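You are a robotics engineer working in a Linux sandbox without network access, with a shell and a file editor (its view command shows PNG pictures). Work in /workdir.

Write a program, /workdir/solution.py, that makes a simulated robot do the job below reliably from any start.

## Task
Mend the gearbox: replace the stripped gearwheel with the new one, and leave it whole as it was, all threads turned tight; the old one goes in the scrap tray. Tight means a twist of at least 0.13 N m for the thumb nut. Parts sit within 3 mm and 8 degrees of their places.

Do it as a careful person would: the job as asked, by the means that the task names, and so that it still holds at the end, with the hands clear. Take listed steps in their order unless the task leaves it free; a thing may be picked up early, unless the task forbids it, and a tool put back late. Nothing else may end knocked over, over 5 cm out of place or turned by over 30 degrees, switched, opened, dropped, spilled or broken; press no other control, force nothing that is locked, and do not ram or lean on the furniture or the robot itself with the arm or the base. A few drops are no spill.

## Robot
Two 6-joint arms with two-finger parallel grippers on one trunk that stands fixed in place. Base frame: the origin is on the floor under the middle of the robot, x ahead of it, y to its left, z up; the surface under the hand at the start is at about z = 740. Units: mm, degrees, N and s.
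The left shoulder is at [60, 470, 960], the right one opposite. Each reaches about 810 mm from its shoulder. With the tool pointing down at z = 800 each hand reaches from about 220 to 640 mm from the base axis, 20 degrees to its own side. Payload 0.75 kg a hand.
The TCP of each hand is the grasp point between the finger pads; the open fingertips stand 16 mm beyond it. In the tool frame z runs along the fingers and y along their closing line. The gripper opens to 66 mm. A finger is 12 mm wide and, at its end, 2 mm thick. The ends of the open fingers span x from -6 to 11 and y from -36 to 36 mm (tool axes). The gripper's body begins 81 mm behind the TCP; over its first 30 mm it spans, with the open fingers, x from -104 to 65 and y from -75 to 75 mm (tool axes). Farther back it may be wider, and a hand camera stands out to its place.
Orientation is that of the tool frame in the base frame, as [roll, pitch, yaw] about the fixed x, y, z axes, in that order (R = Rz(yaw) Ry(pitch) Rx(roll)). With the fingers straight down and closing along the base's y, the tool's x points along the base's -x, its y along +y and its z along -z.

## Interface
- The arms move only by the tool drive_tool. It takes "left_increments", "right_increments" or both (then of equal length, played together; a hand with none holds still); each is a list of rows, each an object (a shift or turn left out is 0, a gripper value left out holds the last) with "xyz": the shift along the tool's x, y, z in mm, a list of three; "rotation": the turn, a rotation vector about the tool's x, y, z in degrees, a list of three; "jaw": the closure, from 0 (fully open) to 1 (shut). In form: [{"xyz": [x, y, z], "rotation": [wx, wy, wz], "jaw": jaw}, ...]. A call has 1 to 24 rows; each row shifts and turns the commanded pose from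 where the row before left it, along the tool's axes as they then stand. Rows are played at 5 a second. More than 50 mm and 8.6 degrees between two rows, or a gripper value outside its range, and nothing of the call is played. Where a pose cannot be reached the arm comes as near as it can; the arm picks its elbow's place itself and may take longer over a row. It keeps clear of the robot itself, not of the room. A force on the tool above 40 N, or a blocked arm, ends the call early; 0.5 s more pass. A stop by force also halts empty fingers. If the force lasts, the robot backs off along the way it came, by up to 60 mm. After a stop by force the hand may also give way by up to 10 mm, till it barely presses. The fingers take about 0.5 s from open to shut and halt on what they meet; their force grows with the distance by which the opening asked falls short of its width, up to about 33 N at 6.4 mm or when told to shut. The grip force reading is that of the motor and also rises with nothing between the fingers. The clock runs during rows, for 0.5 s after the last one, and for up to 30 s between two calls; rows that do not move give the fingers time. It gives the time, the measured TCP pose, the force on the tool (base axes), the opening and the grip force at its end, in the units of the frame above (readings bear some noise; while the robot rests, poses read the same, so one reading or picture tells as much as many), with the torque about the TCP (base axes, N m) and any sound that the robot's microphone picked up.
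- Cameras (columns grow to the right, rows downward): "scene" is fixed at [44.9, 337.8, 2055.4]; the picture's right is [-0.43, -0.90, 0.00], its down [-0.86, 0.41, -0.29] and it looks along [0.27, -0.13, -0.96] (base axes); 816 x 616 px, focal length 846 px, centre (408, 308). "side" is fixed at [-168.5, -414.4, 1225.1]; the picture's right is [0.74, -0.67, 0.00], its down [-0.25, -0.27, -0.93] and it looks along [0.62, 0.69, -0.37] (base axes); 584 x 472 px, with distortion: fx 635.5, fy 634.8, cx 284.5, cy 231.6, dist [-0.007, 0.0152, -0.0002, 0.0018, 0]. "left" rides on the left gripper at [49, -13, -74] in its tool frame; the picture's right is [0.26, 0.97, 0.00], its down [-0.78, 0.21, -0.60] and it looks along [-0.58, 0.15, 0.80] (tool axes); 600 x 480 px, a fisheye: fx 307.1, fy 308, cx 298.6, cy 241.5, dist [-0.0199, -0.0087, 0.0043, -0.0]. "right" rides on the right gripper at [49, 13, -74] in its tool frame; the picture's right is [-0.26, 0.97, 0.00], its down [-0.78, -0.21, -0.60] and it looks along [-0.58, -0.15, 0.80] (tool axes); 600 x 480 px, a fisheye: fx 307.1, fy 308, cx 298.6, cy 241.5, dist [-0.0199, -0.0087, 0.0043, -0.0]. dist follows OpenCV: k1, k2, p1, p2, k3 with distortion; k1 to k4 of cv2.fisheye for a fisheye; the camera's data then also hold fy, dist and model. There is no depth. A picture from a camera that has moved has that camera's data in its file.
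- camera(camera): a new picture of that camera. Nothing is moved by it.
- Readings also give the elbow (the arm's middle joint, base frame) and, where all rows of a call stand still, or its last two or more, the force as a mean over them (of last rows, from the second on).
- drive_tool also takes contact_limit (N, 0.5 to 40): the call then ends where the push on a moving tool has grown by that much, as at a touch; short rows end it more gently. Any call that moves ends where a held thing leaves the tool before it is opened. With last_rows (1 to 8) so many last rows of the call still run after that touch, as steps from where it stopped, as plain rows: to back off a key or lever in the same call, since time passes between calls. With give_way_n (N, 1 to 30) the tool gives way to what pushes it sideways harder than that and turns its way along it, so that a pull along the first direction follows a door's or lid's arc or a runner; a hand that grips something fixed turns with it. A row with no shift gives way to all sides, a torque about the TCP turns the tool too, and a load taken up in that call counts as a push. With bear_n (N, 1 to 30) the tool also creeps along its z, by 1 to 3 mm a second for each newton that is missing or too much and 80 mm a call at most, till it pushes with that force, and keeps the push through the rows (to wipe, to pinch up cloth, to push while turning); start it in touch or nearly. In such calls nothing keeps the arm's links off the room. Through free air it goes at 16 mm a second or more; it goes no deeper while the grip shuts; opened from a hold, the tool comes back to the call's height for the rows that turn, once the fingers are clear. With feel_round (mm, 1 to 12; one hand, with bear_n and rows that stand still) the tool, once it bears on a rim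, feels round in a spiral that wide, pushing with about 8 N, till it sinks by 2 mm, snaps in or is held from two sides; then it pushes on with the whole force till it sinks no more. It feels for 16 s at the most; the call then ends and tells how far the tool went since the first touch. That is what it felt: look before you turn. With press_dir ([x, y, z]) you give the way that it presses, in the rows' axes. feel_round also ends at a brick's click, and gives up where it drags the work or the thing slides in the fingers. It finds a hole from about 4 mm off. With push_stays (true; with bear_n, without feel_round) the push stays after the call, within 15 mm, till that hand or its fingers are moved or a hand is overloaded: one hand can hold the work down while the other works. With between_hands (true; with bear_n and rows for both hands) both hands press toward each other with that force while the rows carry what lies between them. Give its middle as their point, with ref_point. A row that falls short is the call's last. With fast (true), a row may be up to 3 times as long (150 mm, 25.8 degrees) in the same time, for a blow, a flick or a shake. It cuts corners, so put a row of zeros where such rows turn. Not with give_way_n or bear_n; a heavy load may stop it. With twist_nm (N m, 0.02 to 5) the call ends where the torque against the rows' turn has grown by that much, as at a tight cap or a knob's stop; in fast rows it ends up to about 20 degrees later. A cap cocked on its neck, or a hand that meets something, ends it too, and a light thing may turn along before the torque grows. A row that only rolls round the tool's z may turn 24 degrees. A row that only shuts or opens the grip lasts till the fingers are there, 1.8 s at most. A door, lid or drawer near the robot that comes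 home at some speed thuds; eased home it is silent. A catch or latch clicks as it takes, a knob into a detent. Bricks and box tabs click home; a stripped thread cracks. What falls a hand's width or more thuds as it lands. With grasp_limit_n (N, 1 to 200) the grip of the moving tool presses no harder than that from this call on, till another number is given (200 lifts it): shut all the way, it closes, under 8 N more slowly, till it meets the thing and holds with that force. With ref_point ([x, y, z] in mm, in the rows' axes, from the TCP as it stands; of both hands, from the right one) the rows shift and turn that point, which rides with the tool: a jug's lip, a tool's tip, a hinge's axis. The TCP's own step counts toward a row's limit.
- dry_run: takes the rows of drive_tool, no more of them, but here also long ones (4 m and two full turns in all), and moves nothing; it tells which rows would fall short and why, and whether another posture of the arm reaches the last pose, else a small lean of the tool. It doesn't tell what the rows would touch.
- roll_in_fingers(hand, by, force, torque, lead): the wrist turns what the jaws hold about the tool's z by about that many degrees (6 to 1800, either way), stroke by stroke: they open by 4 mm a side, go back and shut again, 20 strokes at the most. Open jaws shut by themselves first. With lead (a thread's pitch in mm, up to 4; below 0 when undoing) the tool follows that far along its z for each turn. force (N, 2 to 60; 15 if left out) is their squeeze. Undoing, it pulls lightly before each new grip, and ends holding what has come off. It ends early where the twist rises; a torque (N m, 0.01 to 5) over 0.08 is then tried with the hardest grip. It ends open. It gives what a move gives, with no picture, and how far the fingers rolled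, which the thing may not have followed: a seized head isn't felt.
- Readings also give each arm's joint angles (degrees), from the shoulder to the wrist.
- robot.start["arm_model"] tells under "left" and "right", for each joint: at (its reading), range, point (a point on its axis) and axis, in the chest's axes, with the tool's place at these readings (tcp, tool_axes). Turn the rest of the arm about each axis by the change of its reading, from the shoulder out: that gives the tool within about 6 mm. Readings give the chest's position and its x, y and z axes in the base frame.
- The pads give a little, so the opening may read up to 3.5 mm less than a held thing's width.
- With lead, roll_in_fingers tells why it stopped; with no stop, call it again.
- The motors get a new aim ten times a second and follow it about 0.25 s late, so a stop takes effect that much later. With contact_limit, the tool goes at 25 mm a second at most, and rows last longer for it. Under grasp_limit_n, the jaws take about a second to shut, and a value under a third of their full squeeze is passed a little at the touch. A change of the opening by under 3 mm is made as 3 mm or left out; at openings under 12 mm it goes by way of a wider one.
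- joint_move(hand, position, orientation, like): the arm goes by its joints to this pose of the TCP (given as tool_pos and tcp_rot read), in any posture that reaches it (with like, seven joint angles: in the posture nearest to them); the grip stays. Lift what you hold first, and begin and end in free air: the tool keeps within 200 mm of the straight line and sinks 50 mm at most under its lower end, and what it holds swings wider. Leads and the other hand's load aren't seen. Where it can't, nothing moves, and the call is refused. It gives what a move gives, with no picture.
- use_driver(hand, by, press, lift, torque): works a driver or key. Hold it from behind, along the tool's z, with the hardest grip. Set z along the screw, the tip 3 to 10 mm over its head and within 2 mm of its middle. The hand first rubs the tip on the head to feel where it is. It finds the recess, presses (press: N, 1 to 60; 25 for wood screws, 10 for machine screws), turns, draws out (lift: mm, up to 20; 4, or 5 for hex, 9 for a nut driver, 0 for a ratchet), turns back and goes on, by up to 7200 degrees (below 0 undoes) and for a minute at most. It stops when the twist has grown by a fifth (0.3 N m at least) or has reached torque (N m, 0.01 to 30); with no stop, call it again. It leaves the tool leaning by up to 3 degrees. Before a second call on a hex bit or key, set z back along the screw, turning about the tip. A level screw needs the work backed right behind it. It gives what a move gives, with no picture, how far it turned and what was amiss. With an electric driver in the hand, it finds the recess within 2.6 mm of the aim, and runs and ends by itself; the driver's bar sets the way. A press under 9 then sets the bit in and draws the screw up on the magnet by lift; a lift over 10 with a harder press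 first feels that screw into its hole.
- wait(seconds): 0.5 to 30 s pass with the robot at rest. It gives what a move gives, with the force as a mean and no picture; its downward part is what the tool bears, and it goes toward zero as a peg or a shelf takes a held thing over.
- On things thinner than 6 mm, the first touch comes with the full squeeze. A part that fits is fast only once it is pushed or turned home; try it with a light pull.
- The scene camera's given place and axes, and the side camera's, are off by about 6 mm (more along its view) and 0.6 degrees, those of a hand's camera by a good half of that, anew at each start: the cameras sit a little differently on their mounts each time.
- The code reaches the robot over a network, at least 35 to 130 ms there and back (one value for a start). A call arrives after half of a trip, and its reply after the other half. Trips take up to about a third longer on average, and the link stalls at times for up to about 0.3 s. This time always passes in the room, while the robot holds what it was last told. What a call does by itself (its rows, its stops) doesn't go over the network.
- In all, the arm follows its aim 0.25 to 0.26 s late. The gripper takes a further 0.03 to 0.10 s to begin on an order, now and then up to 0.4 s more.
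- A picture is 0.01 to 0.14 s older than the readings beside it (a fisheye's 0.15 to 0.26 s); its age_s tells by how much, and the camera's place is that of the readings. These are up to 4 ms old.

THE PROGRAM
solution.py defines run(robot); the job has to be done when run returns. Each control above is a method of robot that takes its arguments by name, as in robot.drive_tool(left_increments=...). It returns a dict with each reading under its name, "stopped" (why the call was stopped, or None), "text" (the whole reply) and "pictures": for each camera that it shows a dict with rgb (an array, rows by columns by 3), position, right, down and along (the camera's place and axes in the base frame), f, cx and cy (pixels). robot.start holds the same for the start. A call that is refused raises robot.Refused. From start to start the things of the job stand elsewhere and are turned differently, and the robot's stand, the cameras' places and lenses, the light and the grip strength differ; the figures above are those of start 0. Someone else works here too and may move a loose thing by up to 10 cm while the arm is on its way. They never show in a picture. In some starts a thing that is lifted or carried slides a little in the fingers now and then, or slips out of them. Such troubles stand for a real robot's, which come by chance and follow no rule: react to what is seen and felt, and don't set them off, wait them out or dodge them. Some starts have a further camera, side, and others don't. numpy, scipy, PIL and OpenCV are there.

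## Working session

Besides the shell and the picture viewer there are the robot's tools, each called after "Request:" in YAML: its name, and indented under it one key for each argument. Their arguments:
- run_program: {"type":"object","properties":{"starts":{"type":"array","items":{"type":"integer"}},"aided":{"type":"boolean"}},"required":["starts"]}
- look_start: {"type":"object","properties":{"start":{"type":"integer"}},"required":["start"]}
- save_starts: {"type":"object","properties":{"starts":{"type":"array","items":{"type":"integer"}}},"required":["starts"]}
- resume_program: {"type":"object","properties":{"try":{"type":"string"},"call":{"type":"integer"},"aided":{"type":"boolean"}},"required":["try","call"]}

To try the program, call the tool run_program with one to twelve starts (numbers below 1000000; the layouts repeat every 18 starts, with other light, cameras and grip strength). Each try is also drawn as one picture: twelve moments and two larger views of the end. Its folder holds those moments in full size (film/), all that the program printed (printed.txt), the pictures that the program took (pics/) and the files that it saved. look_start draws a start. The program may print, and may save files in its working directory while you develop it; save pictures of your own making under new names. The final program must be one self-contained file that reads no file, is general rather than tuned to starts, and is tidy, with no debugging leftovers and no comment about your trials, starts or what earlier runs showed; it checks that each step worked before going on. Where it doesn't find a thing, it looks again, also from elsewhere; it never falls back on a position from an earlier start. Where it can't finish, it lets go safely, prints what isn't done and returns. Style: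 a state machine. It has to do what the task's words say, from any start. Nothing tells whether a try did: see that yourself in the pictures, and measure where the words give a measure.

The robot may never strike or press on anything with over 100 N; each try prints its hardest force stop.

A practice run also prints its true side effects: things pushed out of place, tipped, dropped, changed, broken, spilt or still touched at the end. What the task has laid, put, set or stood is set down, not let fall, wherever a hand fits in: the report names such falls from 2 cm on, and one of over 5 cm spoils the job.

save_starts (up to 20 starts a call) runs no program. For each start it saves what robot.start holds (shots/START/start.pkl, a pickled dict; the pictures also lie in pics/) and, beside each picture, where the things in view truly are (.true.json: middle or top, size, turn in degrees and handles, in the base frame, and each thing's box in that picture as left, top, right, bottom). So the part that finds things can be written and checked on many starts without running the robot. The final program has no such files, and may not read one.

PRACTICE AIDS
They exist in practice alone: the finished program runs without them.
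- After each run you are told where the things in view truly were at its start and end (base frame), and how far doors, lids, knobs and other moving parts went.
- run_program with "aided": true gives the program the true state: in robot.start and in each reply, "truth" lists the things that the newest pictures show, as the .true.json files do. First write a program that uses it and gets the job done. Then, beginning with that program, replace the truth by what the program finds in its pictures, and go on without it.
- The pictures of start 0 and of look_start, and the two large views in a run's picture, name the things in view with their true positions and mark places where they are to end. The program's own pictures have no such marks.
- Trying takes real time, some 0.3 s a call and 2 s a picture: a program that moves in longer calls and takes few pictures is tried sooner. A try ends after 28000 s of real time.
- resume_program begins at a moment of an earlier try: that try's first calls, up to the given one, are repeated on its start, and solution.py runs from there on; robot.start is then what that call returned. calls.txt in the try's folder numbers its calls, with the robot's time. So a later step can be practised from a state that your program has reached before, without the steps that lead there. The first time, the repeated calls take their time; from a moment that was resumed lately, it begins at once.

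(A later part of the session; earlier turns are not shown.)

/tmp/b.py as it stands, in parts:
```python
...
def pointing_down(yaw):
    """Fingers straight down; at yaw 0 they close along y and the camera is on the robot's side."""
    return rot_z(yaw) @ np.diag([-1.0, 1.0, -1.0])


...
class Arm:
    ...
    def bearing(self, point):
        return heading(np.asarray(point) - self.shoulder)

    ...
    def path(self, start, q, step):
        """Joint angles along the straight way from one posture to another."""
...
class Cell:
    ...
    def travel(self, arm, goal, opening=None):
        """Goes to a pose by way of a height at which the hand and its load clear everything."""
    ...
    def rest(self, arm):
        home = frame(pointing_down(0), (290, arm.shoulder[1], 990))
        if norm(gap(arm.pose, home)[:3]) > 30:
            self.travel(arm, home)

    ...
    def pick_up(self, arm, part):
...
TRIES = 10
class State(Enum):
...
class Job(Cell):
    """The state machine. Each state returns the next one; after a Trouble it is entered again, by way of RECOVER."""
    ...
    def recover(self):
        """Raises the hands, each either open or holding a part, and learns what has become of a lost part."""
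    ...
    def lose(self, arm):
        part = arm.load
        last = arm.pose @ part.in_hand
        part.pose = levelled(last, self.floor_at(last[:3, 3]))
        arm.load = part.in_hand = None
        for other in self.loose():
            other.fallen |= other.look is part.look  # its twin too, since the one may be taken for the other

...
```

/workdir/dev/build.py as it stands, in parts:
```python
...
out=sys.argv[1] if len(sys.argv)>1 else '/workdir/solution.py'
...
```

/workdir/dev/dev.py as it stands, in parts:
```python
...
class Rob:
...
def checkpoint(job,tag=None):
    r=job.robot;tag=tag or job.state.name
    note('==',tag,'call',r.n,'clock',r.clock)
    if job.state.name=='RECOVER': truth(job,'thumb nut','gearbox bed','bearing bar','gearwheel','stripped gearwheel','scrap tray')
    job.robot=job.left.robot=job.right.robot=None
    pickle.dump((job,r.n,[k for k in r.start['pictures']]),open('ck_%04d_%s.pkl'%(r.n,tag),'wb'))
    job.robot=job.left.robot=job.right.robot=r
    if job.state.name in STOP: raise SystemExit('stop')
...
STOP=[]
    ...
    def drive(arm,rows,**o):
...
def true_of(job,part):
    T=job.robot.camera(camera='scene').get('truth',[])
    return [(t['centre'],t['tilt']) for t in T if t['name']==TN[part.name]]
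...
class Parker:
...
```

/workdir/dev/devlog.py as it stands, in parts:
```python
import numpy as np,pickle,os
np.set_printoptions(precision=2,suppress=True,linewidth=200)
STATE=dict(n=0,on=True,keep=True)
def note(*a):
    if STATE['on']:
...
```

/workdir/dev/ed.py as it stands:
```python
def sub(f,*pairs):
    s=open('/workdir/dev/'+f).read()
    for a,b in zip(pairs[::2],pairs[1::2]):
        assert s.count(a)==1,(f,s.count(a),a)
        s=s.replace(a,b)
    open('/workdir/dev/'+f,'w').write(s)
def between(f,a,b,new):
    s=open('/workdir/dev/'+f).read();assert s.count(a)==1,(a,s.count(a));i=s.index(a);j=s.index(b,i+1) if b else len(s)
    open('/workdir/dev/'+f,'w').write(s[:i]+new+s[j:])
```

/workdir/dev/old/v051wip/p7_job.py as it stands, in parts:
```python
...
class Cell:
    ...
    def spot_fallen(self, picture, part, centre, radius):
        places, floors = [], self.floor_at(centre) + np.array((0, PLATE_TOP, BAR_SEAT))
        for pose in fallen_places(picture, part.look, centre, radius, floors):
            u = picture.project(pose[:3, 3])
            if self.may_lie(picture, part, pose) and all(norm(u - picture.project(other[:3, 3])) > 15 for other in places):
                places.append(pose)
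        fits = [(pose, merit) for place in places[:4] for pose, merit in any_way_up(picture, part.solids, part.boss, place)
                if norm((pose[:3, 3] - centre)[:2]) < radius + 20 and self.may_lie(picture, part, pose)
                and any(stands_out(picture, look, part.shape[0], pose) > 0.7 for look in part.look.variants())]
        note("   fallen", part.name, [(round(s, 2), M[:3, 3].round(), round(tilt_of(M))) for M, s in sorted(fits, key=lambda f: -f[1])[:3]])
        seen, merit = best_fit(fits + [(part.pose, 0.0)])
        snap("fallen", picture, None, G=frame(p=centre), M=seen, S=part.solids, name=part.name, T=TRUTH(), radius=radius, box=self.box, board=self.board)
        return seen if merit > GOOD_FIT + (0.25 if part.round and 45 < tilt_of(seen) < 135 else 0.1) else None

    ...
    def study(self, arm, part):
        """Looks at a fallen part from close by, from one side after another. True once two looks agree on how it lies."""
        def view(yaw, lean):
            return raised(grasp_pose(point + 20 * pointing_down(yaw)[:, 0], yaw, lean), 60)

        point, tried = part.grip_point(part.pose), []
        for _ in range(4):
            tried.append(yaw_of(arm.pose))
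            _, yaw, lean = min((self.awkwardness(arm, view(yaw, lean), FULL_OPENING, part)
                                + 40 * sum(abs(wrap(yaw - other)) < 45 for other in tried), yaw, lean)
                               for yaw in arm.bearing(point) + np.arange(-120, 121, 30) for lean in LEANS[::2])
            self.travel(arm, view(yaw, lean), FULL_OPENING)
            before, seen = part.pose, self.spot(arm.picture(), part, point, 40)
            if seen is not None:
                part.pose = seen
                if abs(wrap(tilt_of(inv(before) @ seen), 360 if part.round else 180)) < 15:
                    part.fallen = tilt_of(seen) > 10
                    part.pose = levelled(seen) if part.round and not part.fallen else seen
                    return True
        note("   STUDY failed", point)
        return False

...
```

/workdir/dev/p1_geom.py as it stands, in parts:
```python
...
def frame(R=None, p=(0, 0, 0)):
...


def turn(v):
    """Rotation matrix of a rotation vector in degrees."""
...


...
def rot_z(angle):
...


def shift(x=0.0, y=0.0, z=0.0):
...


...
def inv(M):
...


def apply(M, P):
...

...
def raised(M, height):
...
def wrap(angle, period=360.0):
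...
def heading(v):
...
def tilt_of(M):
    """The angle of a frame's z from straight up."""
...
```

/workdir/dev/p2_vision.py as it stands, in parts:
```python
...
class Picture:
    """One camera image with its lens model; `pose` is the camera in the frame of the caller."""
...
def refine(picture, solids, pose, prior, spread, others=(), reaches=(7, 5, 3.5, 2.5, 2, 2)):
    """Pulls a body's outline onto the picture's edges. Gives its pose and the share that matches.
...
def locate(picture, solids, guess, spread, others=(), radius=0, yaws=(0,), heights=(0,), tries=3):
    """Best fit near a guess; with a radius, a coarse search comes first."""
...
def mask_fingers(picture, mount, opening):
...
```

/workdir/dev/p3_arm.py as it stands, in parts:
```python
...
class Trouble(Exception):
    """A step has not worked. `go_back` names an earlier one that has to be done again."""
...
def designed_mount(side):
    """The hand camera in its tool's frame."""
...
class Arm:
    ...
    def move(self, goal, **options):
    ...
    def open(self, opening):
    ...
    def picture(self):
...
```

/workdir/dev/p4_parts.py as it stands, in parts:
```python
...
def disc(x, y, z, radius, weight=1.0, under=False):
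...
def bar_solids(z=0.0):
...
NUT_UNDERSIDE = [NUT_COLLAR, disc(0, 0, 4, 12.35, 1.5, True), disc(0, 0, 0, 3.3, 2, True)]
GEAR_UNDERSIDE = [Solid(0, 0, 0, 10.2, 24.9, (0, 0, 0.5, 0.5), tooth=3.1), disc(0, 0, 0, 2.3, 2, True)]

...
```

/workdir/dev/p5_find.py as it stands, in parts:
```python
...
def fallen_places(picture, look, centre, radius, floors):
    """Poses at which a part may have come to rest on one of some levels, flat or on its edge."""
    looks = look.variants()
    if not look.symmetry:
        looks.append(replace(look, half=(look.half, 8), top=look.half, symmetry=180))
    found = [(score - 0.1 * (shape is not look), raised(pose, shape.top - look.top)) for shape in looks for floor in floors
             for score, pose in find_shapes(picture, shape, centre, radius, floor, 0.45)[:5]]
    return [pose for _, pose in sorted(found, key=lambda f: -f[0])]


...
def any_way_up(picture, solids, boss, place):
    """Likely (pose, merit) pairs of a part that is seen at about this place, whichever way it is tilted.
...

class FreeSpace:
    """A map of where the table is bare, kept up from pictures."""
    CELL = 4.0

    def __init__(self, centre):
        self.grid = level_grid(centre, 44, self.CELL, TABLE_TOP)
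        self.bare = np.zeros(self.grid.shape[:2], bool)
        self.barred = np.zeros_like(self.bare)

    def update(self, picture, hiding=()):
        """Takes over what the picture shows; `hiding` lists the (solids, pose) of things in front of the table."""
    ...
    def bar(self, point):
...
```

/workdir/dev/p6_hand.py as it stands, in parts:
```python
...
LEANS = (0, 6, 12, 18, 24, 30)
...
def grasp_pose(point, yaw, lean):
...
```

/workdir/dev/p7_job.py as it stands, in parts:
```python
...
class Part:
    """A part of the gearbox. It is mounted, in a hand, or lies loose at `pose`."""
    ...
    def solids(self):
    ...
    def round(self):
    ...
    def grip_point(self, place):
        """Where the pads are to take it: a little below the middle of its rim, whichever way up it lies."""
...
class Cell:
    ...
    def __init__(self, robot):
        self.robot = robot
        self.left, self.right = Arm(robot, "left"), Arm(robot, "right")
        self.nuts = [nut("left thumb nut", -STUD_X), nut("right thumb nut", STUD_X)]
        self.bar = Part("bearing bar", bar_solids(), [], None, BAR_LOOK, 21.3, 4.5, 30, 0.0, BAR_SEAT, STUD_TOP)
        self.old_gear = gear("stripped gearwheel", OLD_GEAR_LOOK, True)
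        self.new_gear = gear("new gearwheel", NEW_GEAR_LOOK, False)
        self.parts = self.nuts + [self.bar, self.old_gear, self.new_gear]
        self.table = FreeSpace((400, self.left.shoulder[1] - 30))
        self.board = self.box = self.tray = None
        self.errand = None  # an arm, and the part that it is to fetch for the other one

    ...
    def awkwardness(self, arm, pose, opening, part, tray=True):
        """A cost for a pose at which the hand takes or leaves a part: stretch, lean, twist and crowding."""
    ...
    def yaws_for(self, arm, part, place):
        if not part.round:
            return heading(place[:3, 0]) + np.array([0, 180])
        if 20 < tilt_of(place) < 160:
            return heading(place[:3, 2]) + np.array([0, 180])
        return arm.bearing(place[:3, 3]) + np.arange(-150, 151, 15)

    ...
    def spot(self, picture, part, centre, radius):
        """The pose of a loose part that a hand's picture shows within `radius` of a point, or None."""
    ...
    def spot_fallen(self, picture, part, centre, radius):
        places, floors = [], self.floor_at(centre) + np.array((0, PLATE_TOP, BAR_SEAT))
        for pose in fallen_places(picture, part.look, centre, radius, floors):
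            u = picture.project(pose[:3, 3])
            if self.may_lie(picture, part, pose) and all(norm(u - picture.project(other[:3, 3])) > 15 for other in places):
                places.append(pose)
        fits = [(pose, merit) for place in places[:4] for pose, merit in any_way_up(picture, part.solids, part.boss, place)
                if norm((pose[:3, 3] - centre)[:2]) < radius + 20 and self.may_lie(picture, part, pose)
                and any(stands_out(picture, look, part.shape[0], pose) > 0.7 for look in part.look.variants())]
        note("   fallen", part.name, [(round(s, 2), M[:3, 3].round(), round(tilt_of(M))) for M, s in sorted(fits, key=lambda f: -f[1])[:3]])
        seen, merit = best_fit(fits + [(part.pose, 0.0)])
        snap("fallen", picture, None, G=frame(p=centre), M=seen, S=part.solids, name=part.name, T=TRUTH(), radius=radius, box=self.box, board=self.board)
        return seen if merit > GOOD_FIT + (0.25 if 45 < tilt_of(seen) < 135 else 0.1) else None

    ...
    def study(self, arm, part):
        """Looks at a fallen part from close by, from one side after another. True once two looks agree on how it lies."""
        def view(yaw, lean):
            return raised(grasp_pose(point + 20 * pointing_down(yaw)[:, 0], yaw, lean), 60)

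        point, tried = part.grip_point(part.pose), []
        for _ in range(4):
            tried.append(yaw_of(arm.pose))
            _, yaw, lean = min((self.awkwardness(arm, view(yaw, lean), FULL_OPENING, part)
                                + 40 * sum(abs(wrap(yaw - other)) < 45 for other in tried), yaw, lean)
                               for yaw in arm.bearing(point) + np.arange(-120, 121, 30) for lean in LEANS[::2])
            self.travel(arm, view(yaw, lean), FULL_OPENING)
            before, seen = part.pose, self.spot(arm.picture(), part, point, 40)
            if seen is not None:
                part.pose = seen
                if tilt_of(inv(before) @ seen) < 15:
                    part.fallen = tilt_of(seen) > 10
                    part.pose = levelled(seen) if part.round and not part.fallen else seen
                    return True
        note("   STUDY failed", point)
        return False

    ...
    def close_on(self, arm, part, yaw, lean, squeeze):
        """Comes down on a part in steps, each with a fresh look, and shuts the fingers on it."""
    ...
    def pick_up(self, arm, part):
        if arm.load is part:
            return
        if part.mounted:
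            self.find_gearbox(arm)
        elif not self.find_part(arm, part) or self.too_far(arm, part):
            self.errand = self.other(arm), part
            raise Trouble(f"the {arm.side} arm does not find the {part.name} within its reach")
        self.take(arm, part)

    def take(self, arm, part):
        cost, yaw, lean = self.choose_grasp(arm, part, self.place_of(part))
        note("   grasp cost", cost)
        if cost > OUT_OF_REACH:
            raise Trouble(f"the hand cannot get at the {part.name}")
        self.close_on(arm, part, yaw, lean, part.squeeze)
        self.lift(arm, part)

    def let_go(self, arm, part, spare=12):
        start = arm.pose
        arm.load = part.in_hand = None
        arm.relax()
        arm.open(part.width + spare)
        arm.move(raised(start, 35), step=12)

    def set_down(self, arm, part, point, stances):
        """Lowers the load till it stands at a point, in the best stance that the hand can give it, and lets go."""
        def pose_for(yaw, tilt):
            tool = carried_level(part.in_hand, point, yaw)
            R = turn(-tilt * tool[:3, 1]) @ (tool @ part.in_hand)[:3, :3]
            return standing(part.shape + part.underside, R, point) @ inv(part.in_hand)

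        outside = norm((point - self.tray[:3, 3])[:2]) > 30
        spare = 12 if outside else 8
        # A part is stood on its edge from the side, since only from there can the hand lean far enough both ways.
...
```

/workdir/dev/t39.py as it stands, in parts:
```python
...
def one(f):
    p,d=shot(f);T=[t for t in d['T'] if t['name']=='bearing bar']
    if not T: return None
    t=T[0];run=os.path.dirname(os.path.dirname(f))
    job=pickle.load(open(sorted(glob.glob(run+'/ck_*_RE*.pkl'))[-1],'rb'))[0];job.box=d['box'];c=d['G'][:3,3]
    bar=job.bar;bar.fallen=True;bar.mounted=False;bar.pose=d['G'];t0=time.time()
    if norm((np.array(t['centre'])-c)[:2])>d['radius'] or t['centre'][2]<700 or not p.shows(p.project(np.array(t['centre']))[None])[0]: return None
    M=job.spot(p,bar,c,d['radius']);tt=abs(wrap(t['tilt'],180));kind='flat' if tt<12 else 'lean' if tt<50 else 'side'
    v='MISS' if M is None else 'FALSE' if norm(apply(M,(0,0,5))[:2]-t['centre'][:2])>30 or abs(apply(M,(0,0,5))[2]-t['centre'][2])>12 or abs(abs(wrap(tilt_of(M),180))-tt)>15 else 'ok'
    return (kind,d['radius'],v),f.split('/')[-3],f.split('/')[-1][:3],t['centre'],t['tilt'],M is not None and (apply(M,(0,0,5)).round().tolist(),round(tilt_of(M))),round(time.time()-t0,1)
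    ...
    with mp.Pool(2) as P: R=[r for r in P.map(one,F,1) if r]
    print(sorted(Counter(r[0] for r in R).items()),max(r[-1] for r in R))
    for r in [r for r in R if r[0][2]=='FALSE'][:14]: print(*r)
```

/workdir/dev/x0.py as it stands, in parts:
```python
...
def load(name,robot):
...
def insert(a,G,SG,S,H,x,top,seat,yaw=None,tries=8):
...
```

```bash
cd /workdir/dev; python - <<'E'
from ed import *
sub('p4_parts.py',
'''GEAR_UNDERSIDE = [''','''BAR_UNDERSIDE = [disc(hole.at[0], 0, 0, hole.half, 1, True) for hole in bar_solids()[1:]]
GEAR_UNDERSIDE = [''')
sub('p5_find.py',
'''    if not look.symmetry:
        looks.append(replace(look, half=(look.half, 8), top=look.half, symmetry=180))
''','''    if look.symmetry:
        looks.append(replace(look, half=(look.half[0], 6), top=look.top + 6))
    else:
        looks.append(replace(look, half=(look.half, 8), top=look.half, symmetry=180))
''',
'''class FreeSpace:''','''def on_narrow_side(picture, solids, place):
    """Likely (pose, merit) pairs of the bar, should it stand on a narrow side at about this place."""
    starts = [place @ frame(turn((0, slope, 0)) @ turn((90, 0, 0)), (0, 0, 5)) @ shift(z=-5) for slope in range(-24, 25, 12)]
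    return [locate(picture, solids, start, (10, 10, 10, 2, 5, 6), (), 20) for start in starts]


class FreeSpace:''')
sub('p7_job.py',
'''Part("bearing bar", bar_solids(), [], None,''','''Part("bearing bar", bar_solids(), BAR_UNDERSIDE, None,''',
'''        fits = [(pose, merit) for place in places[:4] for pose, merit in any_way_up(picture, part.solids, part.boss, place)
''','''        fits = [fit for place in places[:4] for fit in any_way_up(picture, part.solids, part.boss, place)]
        fits += [fit for place in places[:4] if not part.round for fit in on_narrow_side(picture, part.solids, place)]
        fits = [(pose, merit) for pose, merit in fits
''',
"(0.25 if 45 < tilt_of(seen) < 135 else 0.1)","(0.25 if part.round and 45 < tilt_of(seen) < 135 else 0.1)",
"if tilt_of(inv(before) @ seen) < 15:","if abs(wrap(tilt_of(inv(before) @ seen), 360 if part.round else 180)) < 15:",
'''within its reach")
        self.take(arm, part)
''','''within its reach")
        elif not part.round and abs(part.pose[2, 1]) > 0.6:
            self.tip_over(arm, part)
            raise Trouble(f"the {part.name} stood on a narrow side")
        self.take(arm, part)

    def tip_over(self, arm, part):
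        """Takes the bar by the edge that points up, tilts it past its balance and draws the fingers out."""
        def tipped(pose, angle):
            R = turn(angle * part.pose[:3, 0])
            return raised(frame(R, foot - R @ foot) @ pose, 6)

        def cost(yaw, lean, angle):
            pose = grasp_pose(edge.grip_point(part.pose), yaw, lean)
            return self.awkwardness(arm, pose, 28, part) + self.awkwardness(arm, tipped(pose, angle), 24, part)

        edge = replace(part, width=10.0, pinch_height=8.0)
        foot = part.grip_point(part.pose) - (0, 0, part.width / 2)
        yaw, lean, angle = min(itertools.product(self.yaws_for(arm, part, part.pose), LEANS, (-38, 38)),
                               key=lambda choice: cost(*choice))
        note("   TIP", yaw, lean, angle, cost(yaw, lean, angle), foot)
        self.close_on(arm, edge, yaw, lean, part.squeeze)
        end = tipped(arm.pose, angle)
        arm.move(end, step=4, learn=False)
        arm.open(24)
        arm.move(end @ shift(z=-35), step=8)
''')
E
cat > t41.py <<'E'
# side-lying bar in run 055_start144, from the program's own pictures
from t30 import *
import time,json,devlog,multiprocessing as mp
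from PIL import Image
devlog.STATE.update(on=False,keep=False);cv2.setNumThreads(1)
def one(n):
    j=json.load(open('/workdir/runs/055_start144/pics/%03d_left.json'%n));j['rgb']=np.array(Image.open('/workdir/runs/055_start144/pics/%03d_left.png'%n).convert('RGB'))
    p=Picture(j);mask_fingers(p,designed_mount('left'),66)
    job=pickle.load(open(sorted(glob.glob('/workdir/runs/051_start2/ck_*_RE*.pkl'))[-1],'rb'))[0]
    job.box=frame(rot_z(-66),(354,120,749));job.board=frame(rot_z(-81),(388,106,749));bar=job.bar;bar.underside=BAR_UNDERSIDE;bar.mounted=False
    c=np.array((360,460,740.)) if n>240 else np.array((400,160,749.));bar.pose=frame(p=c);out=[]
    for fallen in (False,True):
        bar.fallen=fallen;t0=time.time();M=job.spot(p,bar,c,220)
        out.append(None if M is None else (apply(M,(0,0,5)).round().tolist(),round(heading(M[:3,0])),round(tilt_of(M)),round(refine(p,bar.solids,M,M,[1]*6,(),(2,))[1],2),round(time.time()-t0,1)))
    return n,out
if __name__=='__main__':
    with mp.Pool(2) as P:
        for r in P.map(one,[213,217,221,223,249,251,253,256,258,260,264,266,271,273,277],1): print(*r)
E
timeout 500 python t41.py
```

```text
213 [([405.0, 166.0, 754.0], -67, 1, 0.85, 0.3), ([405.0, 166.0, 752.0], -68, 3, 0.86, 2.4)]
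217 [([406.0, 172.0, 751.0], -67, 3, 0.87, 0.3), ([405.0, 172.0, 751.0], -67, 4, 0.86, 2.3)]
221 [([403.0, 171.0, 751.0], -68, 3, 0.87, 0.3), ([403.0, 171.0, 751.0], -68, 3, 0.86, 2.1)]
223 [([402.0, 173.0, 751.0], -68, 3, 0.84, 0.3), ([402.0, 173.0, 751.0], -67, 3, 0.84, 2.2)]
249 [None, ([383.0, 445.0, 741.0], 30, 82, 0.85, 1.9)]
251 [None, ([383.0, 450.0, 756.0], 26, 77, 0.83, 1.9)]
253 [None, ([379.0, 446.0, 732.0], 26, 95, 0.87, 2.0)]
256 [None, ([383.0, 448.0, 750.0], 28, 87, 0.66, 2.3)]
258 [None, ([385.0, 447.0, 752.0], 29, 90, 0.78, 1.7)]
260 [None, ([388.0, 448.0, 737.0], 27, 81, 0.88, 1.8)]
264 [None, ([383.0, 448.0, 737.0], 28, 94, 0.83, 1.9)]
266 [None, ([384.0, 450.0, 749.0], 28, 88, 0.77, 1.6)]
271 [None, ([375.0, 439.0, 738.0], 28, 89, 0.92, 1.8)]
273 [None, ([358.0, 417.0, 801.0], 30, 98, 0.89, 1.9)]
277 [None, ([372.0, 437.0, 741.0], 28, 89, 0.77, 1.9)]
```

```bash
cd /workdir/dev
sed -i "s/bar=job.bar;bar.fallen=True;/bar=job.bar;bar.underside=globals().get('BAR_UNDERSIDE',[]);bar.fallen=True;/; s/\[:14\]: print/[:8]: print/" t39.py
echo NEW; timeout 280 python t39.py | cut -c1-330
mkdir -p /tmp/base; cp old/v054/p*.py t39.py t30.py devlog.py /tmp/base/; for f in $(grep -ho "^from [a-z0-9_]* import" t30.py | awk '{print $2}'); do [ -f /tmp/base/$f.py ] || cp $f.py /tmp/base/ 2>/dev/null; done; cd /tmp/base; grep -n "sys.path" *.py | head -3; echo BASE; timeout 280 python t39.py | cut -c1-330
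```

```text
NEW
[(('flat', 40, 'MISS'), 7), (('flat', 40, 'ok'), 22), (('flat', 220, 'FALSE'), 2), (('flat', 220, 'MISS'), 2), (('flat', 220, 'ok'), 27), (('lean', 40, 'FALSE'), 5), (('lean', 40, 'MISS'), 33), (('lean', 40, 'ok'), 5), (('lean', 220, 'FALSE'), 5), (('lean', 220, 'MISS'), 11), (('lean', 220, 'ok'), 17), (('side', 40, 'FALSE'), 1)
('lean', 220, 'FALSE') 051_start11 059 [325.0, 165.0, 778.0] 28 ([336.0, 158.0, 832.0], 84) 2.3
('lean', 220, 'FALSE') 051_start11 074 [325.0, 165.0, 778.0] 28 ([351.0, 170.0, 815.0], 99) 2.3
('flat', 220, 'FALSE') 051_start11 120 [315.0, 159.0, 756.0] 9 ([405.0, -142.0, 831.0], 91) 2.3
('flat', 220, 'FALSE') 051_start11 122 [315.0, 159.0, 756.0] 9 ([303.0, -110.0, 766.0], 92) 2.4
('side', 220, 'FALSE') 051_start17 165 [381.0, 193.0, 760.0] 90 ([389.0, 186.0, 748.0], 99) 1.9
('side', 220, 'FALSE') 051_start17 173 [366.0, 187.0, 760.0] 90 ([374.0, 186.0, 746.0], 90) 3.0
('side', 220, 'FALSE') 051_start17 174 [366.0, 187.0, 760.0] 90 ([373.0, 181.0, 747.0], 95) 4.0
('side', 40, 'FALSE') 051_start17 180 [366.0, 187.0, 760.0] 90 ([370.0, 228.0, 815.0], 100) 2.4
BASE
[(('flat', 40, 'MISS'), 7), (('flat', 40, 'ok'), 22), (('flat', 220, 'MISS'), 2), (('flat', 220, 'ok'), 29), (('lean', 40, 'MISS'), 39), (('lean', 40, 'ok'), 4), (('lean', 220, 'FALSE'), 2), (('lean', 220, 'MISS'), 14), (('lean', 220, 'ok'), 17), (('side', 40, 'MISS'), 15), (('side', 220, 'MISS'), 27)] 1.8
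('lean', 220, 'FALSE') 051_start7 103 [364.0, 204.0, 782.0] 25 ([379.0, 225.0, 755.0], 22) 1.3
('lean', 220, 'FALSE') 051_start7 117 [364.0, 204.0, 782.0] 25 ([366.0, 207.0, 770.0], 22) 1.3
```

```bash
cd /workdir/dev; python - <<'E'
from ed import *
between('p5_find.py','def on_narrow_side','class FreeSpace:','''def on_narrow_side(picture, solids, place, floor):
    """Likely (pose, merit) pairs of the bar, should it stand on a narrow side with at least one end on the floor."""
    def height(R):
        return floor + np.abs(R[2, :2]) @ solids[0].half

    middle, eye, fits = np.array((0, 0, 5.0)), picture.pose[:3, 3], []
    sight = apply(place, middle) - eye
    for slope in range(-24, 25, 12):
        R = place[:3, :3] @ turn((0, slope, 0)) @ turn((90, 0, 0))
        start = frame(R, eye + sight * (height(R) - eye[2]) / sight[2] - R @ middle)
        fits.append(locate(picture, solids, start, (10, 3, 10, 2, 5, 6), (), 20))
    return [(pose, merit) for pose, merit in fits if abs(apply(pose, middle)[2] - height(pose)) < 18]


''')
sub('p7_job.py',"on_narrow_side(picture, part.solids, place)]","on_narrow_side(picture, part.solids, place, floors[0])]",
"        fits += [fit for place in places[:4] if not part.round for fit in","        if not part.round:\n            fits += [fit for place in places[:4] for fit in")
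E
sed -i "s/or abs(apply(M,(0,0,5))\[2\]-t\['centre'\]\[2\])>12/or abs(apply(M,(0,0,5))[2]-t['centre'][2])>16/; s/print(sorted(Counter(r\[0\] for r in R).items())/print(' '.join('%s%d%s:%d'%(*k,v) for k,v in sorted(Counter(r[0] for r in R).items()))/" t39.py
timeout 100 python t41.py | cut -c1-120 | tail -11; timeout 400 python t39.py | cut -c1-400
```

```text
249 [None, ([382.0, 446.0, 750.0], 28, 82, 0.79, 3.3)]
251 [None, ([392.0, 452.0, 751.0], 24, 77, 0.81, 3.5)]
253 [None, ([369.0, 433.0, 768.0], 29, 93, 0.72, 4.0)]
256 [None, ([383.0, 448.0, 750.0], 28, 87, 0.66, 3.8)]
258 [None, ([383.0, 446.0, 750.0], 29, 90, 0.77, 2.9)]
260 [None, ([384.0, 449.0, 750.0], 27, 81, 0.86, 2.8)]
264 [None, ([379.0, 445.0, 748.0], 28, 94, 0.8, 2.8)]
266 [None, ([384.0, 450.0, 749.0], 28, 88, 0.75, 2.0)]
271 [None, ([374.0, 433.0, 748.0], 30, 90, 0.87, 3.3)]
273 [None, ([363.0, 425.0, 775.0], 24, 98, 0.78, 2.5)]
277 [None, ([371.0, 434.0, 746.0], 29, 89, 0.74, 2.6)]
flat40MISS:7 flat40ok:22 flat220MISS:2 flat220ok:29 lean40FALSE:3 lean40MISS:35 lean40ok:5 lean220FALSE:5 lean220MISS:10 lean220ok:18 side40FALSE:2 side40MISS:3 side40ok:10 side220FALSE:5 side220MISS:8 side220ok:14 4.5
('lean', 220, 'FALSE') 051_start11 062 [325.0, 165.0, 778.0] 28 ([372.0, 102.0, 792.0], 83) 2.5
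('lean', 220, 'FALSE') 051_start11 074 [325.0, 165.0, 778.0] 28 ([372.0, 143.0, 787.0], 98) 3.0
('lean', 220, 'FALSE') 051_start11 085 [325.0, 165.0, 778.0] 28 ([407.0, 295.0, 790.0], 84) 2.8
('side', 40, 'FALSE') 051_start17 161 [416.0, 215.0, 760.0] 90 ([433.0, 188.0, 753.0], 100) 1.5
('side', 40, 'FALSE') 051_start17 180 [366.0, 187.0, 760.0] 90 ([379.0, 176.0, 780.0], 100) 1.8
('lean', 220, 'FALSE') 051_start3 078 [311.0, 194.0, 776.0] 26 ([319.0, 193.0, 761.0], 83) 3.2
('lean', 40, 'FALSE') 051_start3 082 [311.0, 194.0, 776.0] 26 ([317.0, 153.0, 757.0], 81) 1.8
('lean', 40, 'FALSE') 051_start7 092 [364.0, 204.0, 782.0] 25 ([367.0, 209.0, 756.0], 98) 2.0
```

```bash
cd /workdir/dev; cat >> dev.py <<'E'
def sides(robot,count,seed=0):
    STOP[:]=['REMOVE_BAR'];job=Job(Rob(robot));rng=np.random.default_rng(int(abs(robot.start['left_tool_pos'][0]*10))+seed)
    try: job.run()
    except SystemExit: pass
    STOP[:]=[];L,part=job.left,job.bar;flat=0
    for k in range(count):
        try:
            job.pick_up(L,part)
            P=np.array((rng.uniform(350,420),rng.uniform(370,440),740+rng.uniform(70,130)))
            R=pointing_down(L.bearing(P)+rng.uniform(-60,60))@turn((rng.choice((-1,1))*rng.uniform(35,55),0,0))
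            job.travel(L,frame(R,P))
            L.drive([{'jaw':0},{},{},{}]);job.lose(L);L.move(raised(L.pose@shift(z=-25),10));job.robot.wait(seconds=2)
        except Trouble as t:
            note('TROUBLE before drop',t);print('before drop:',t);job.recover();continue
        job.rest(L);before=true_of(job,part);n=job.robot.n;note('DROP',part.name,P,before);job.checkpoint('D%d'%k)
        job.troubles.clear();job.state=State.REMOVE_BAR
        job.remove_bar=Parker(job,part);job.run();del job.remove_bar
        if job.troubles: print(k,before,'->',true_of(job,part),job.robot.n-n,'calls')
        else: flat+=1
        if max(job.troubles.values(),default=0)>=TRIES: break
    print('without trouble:',flat)
E
python - <<'E'
import json
k=[json.load(open('/workdir/runs/055_start%d/pics/000_scene.json'%s))['position'] for s in (139,144)]
open('/workdir/solution.py','w').write('''import sys;sys.path.insert(0,'/workdir/dev')
import dev,numpy as np
def run(robot):
    p=np.array(robot.start['pictures']['scene']['position'])
    if min(np.abs(p-k).max() for k in %r)<0.3: dev.start(robot)
    else: dev.sides(robot,8)
'''%k)
E
python build.py /tmp/b.py
```

```text
/tmp/b.py 2079 lines
```

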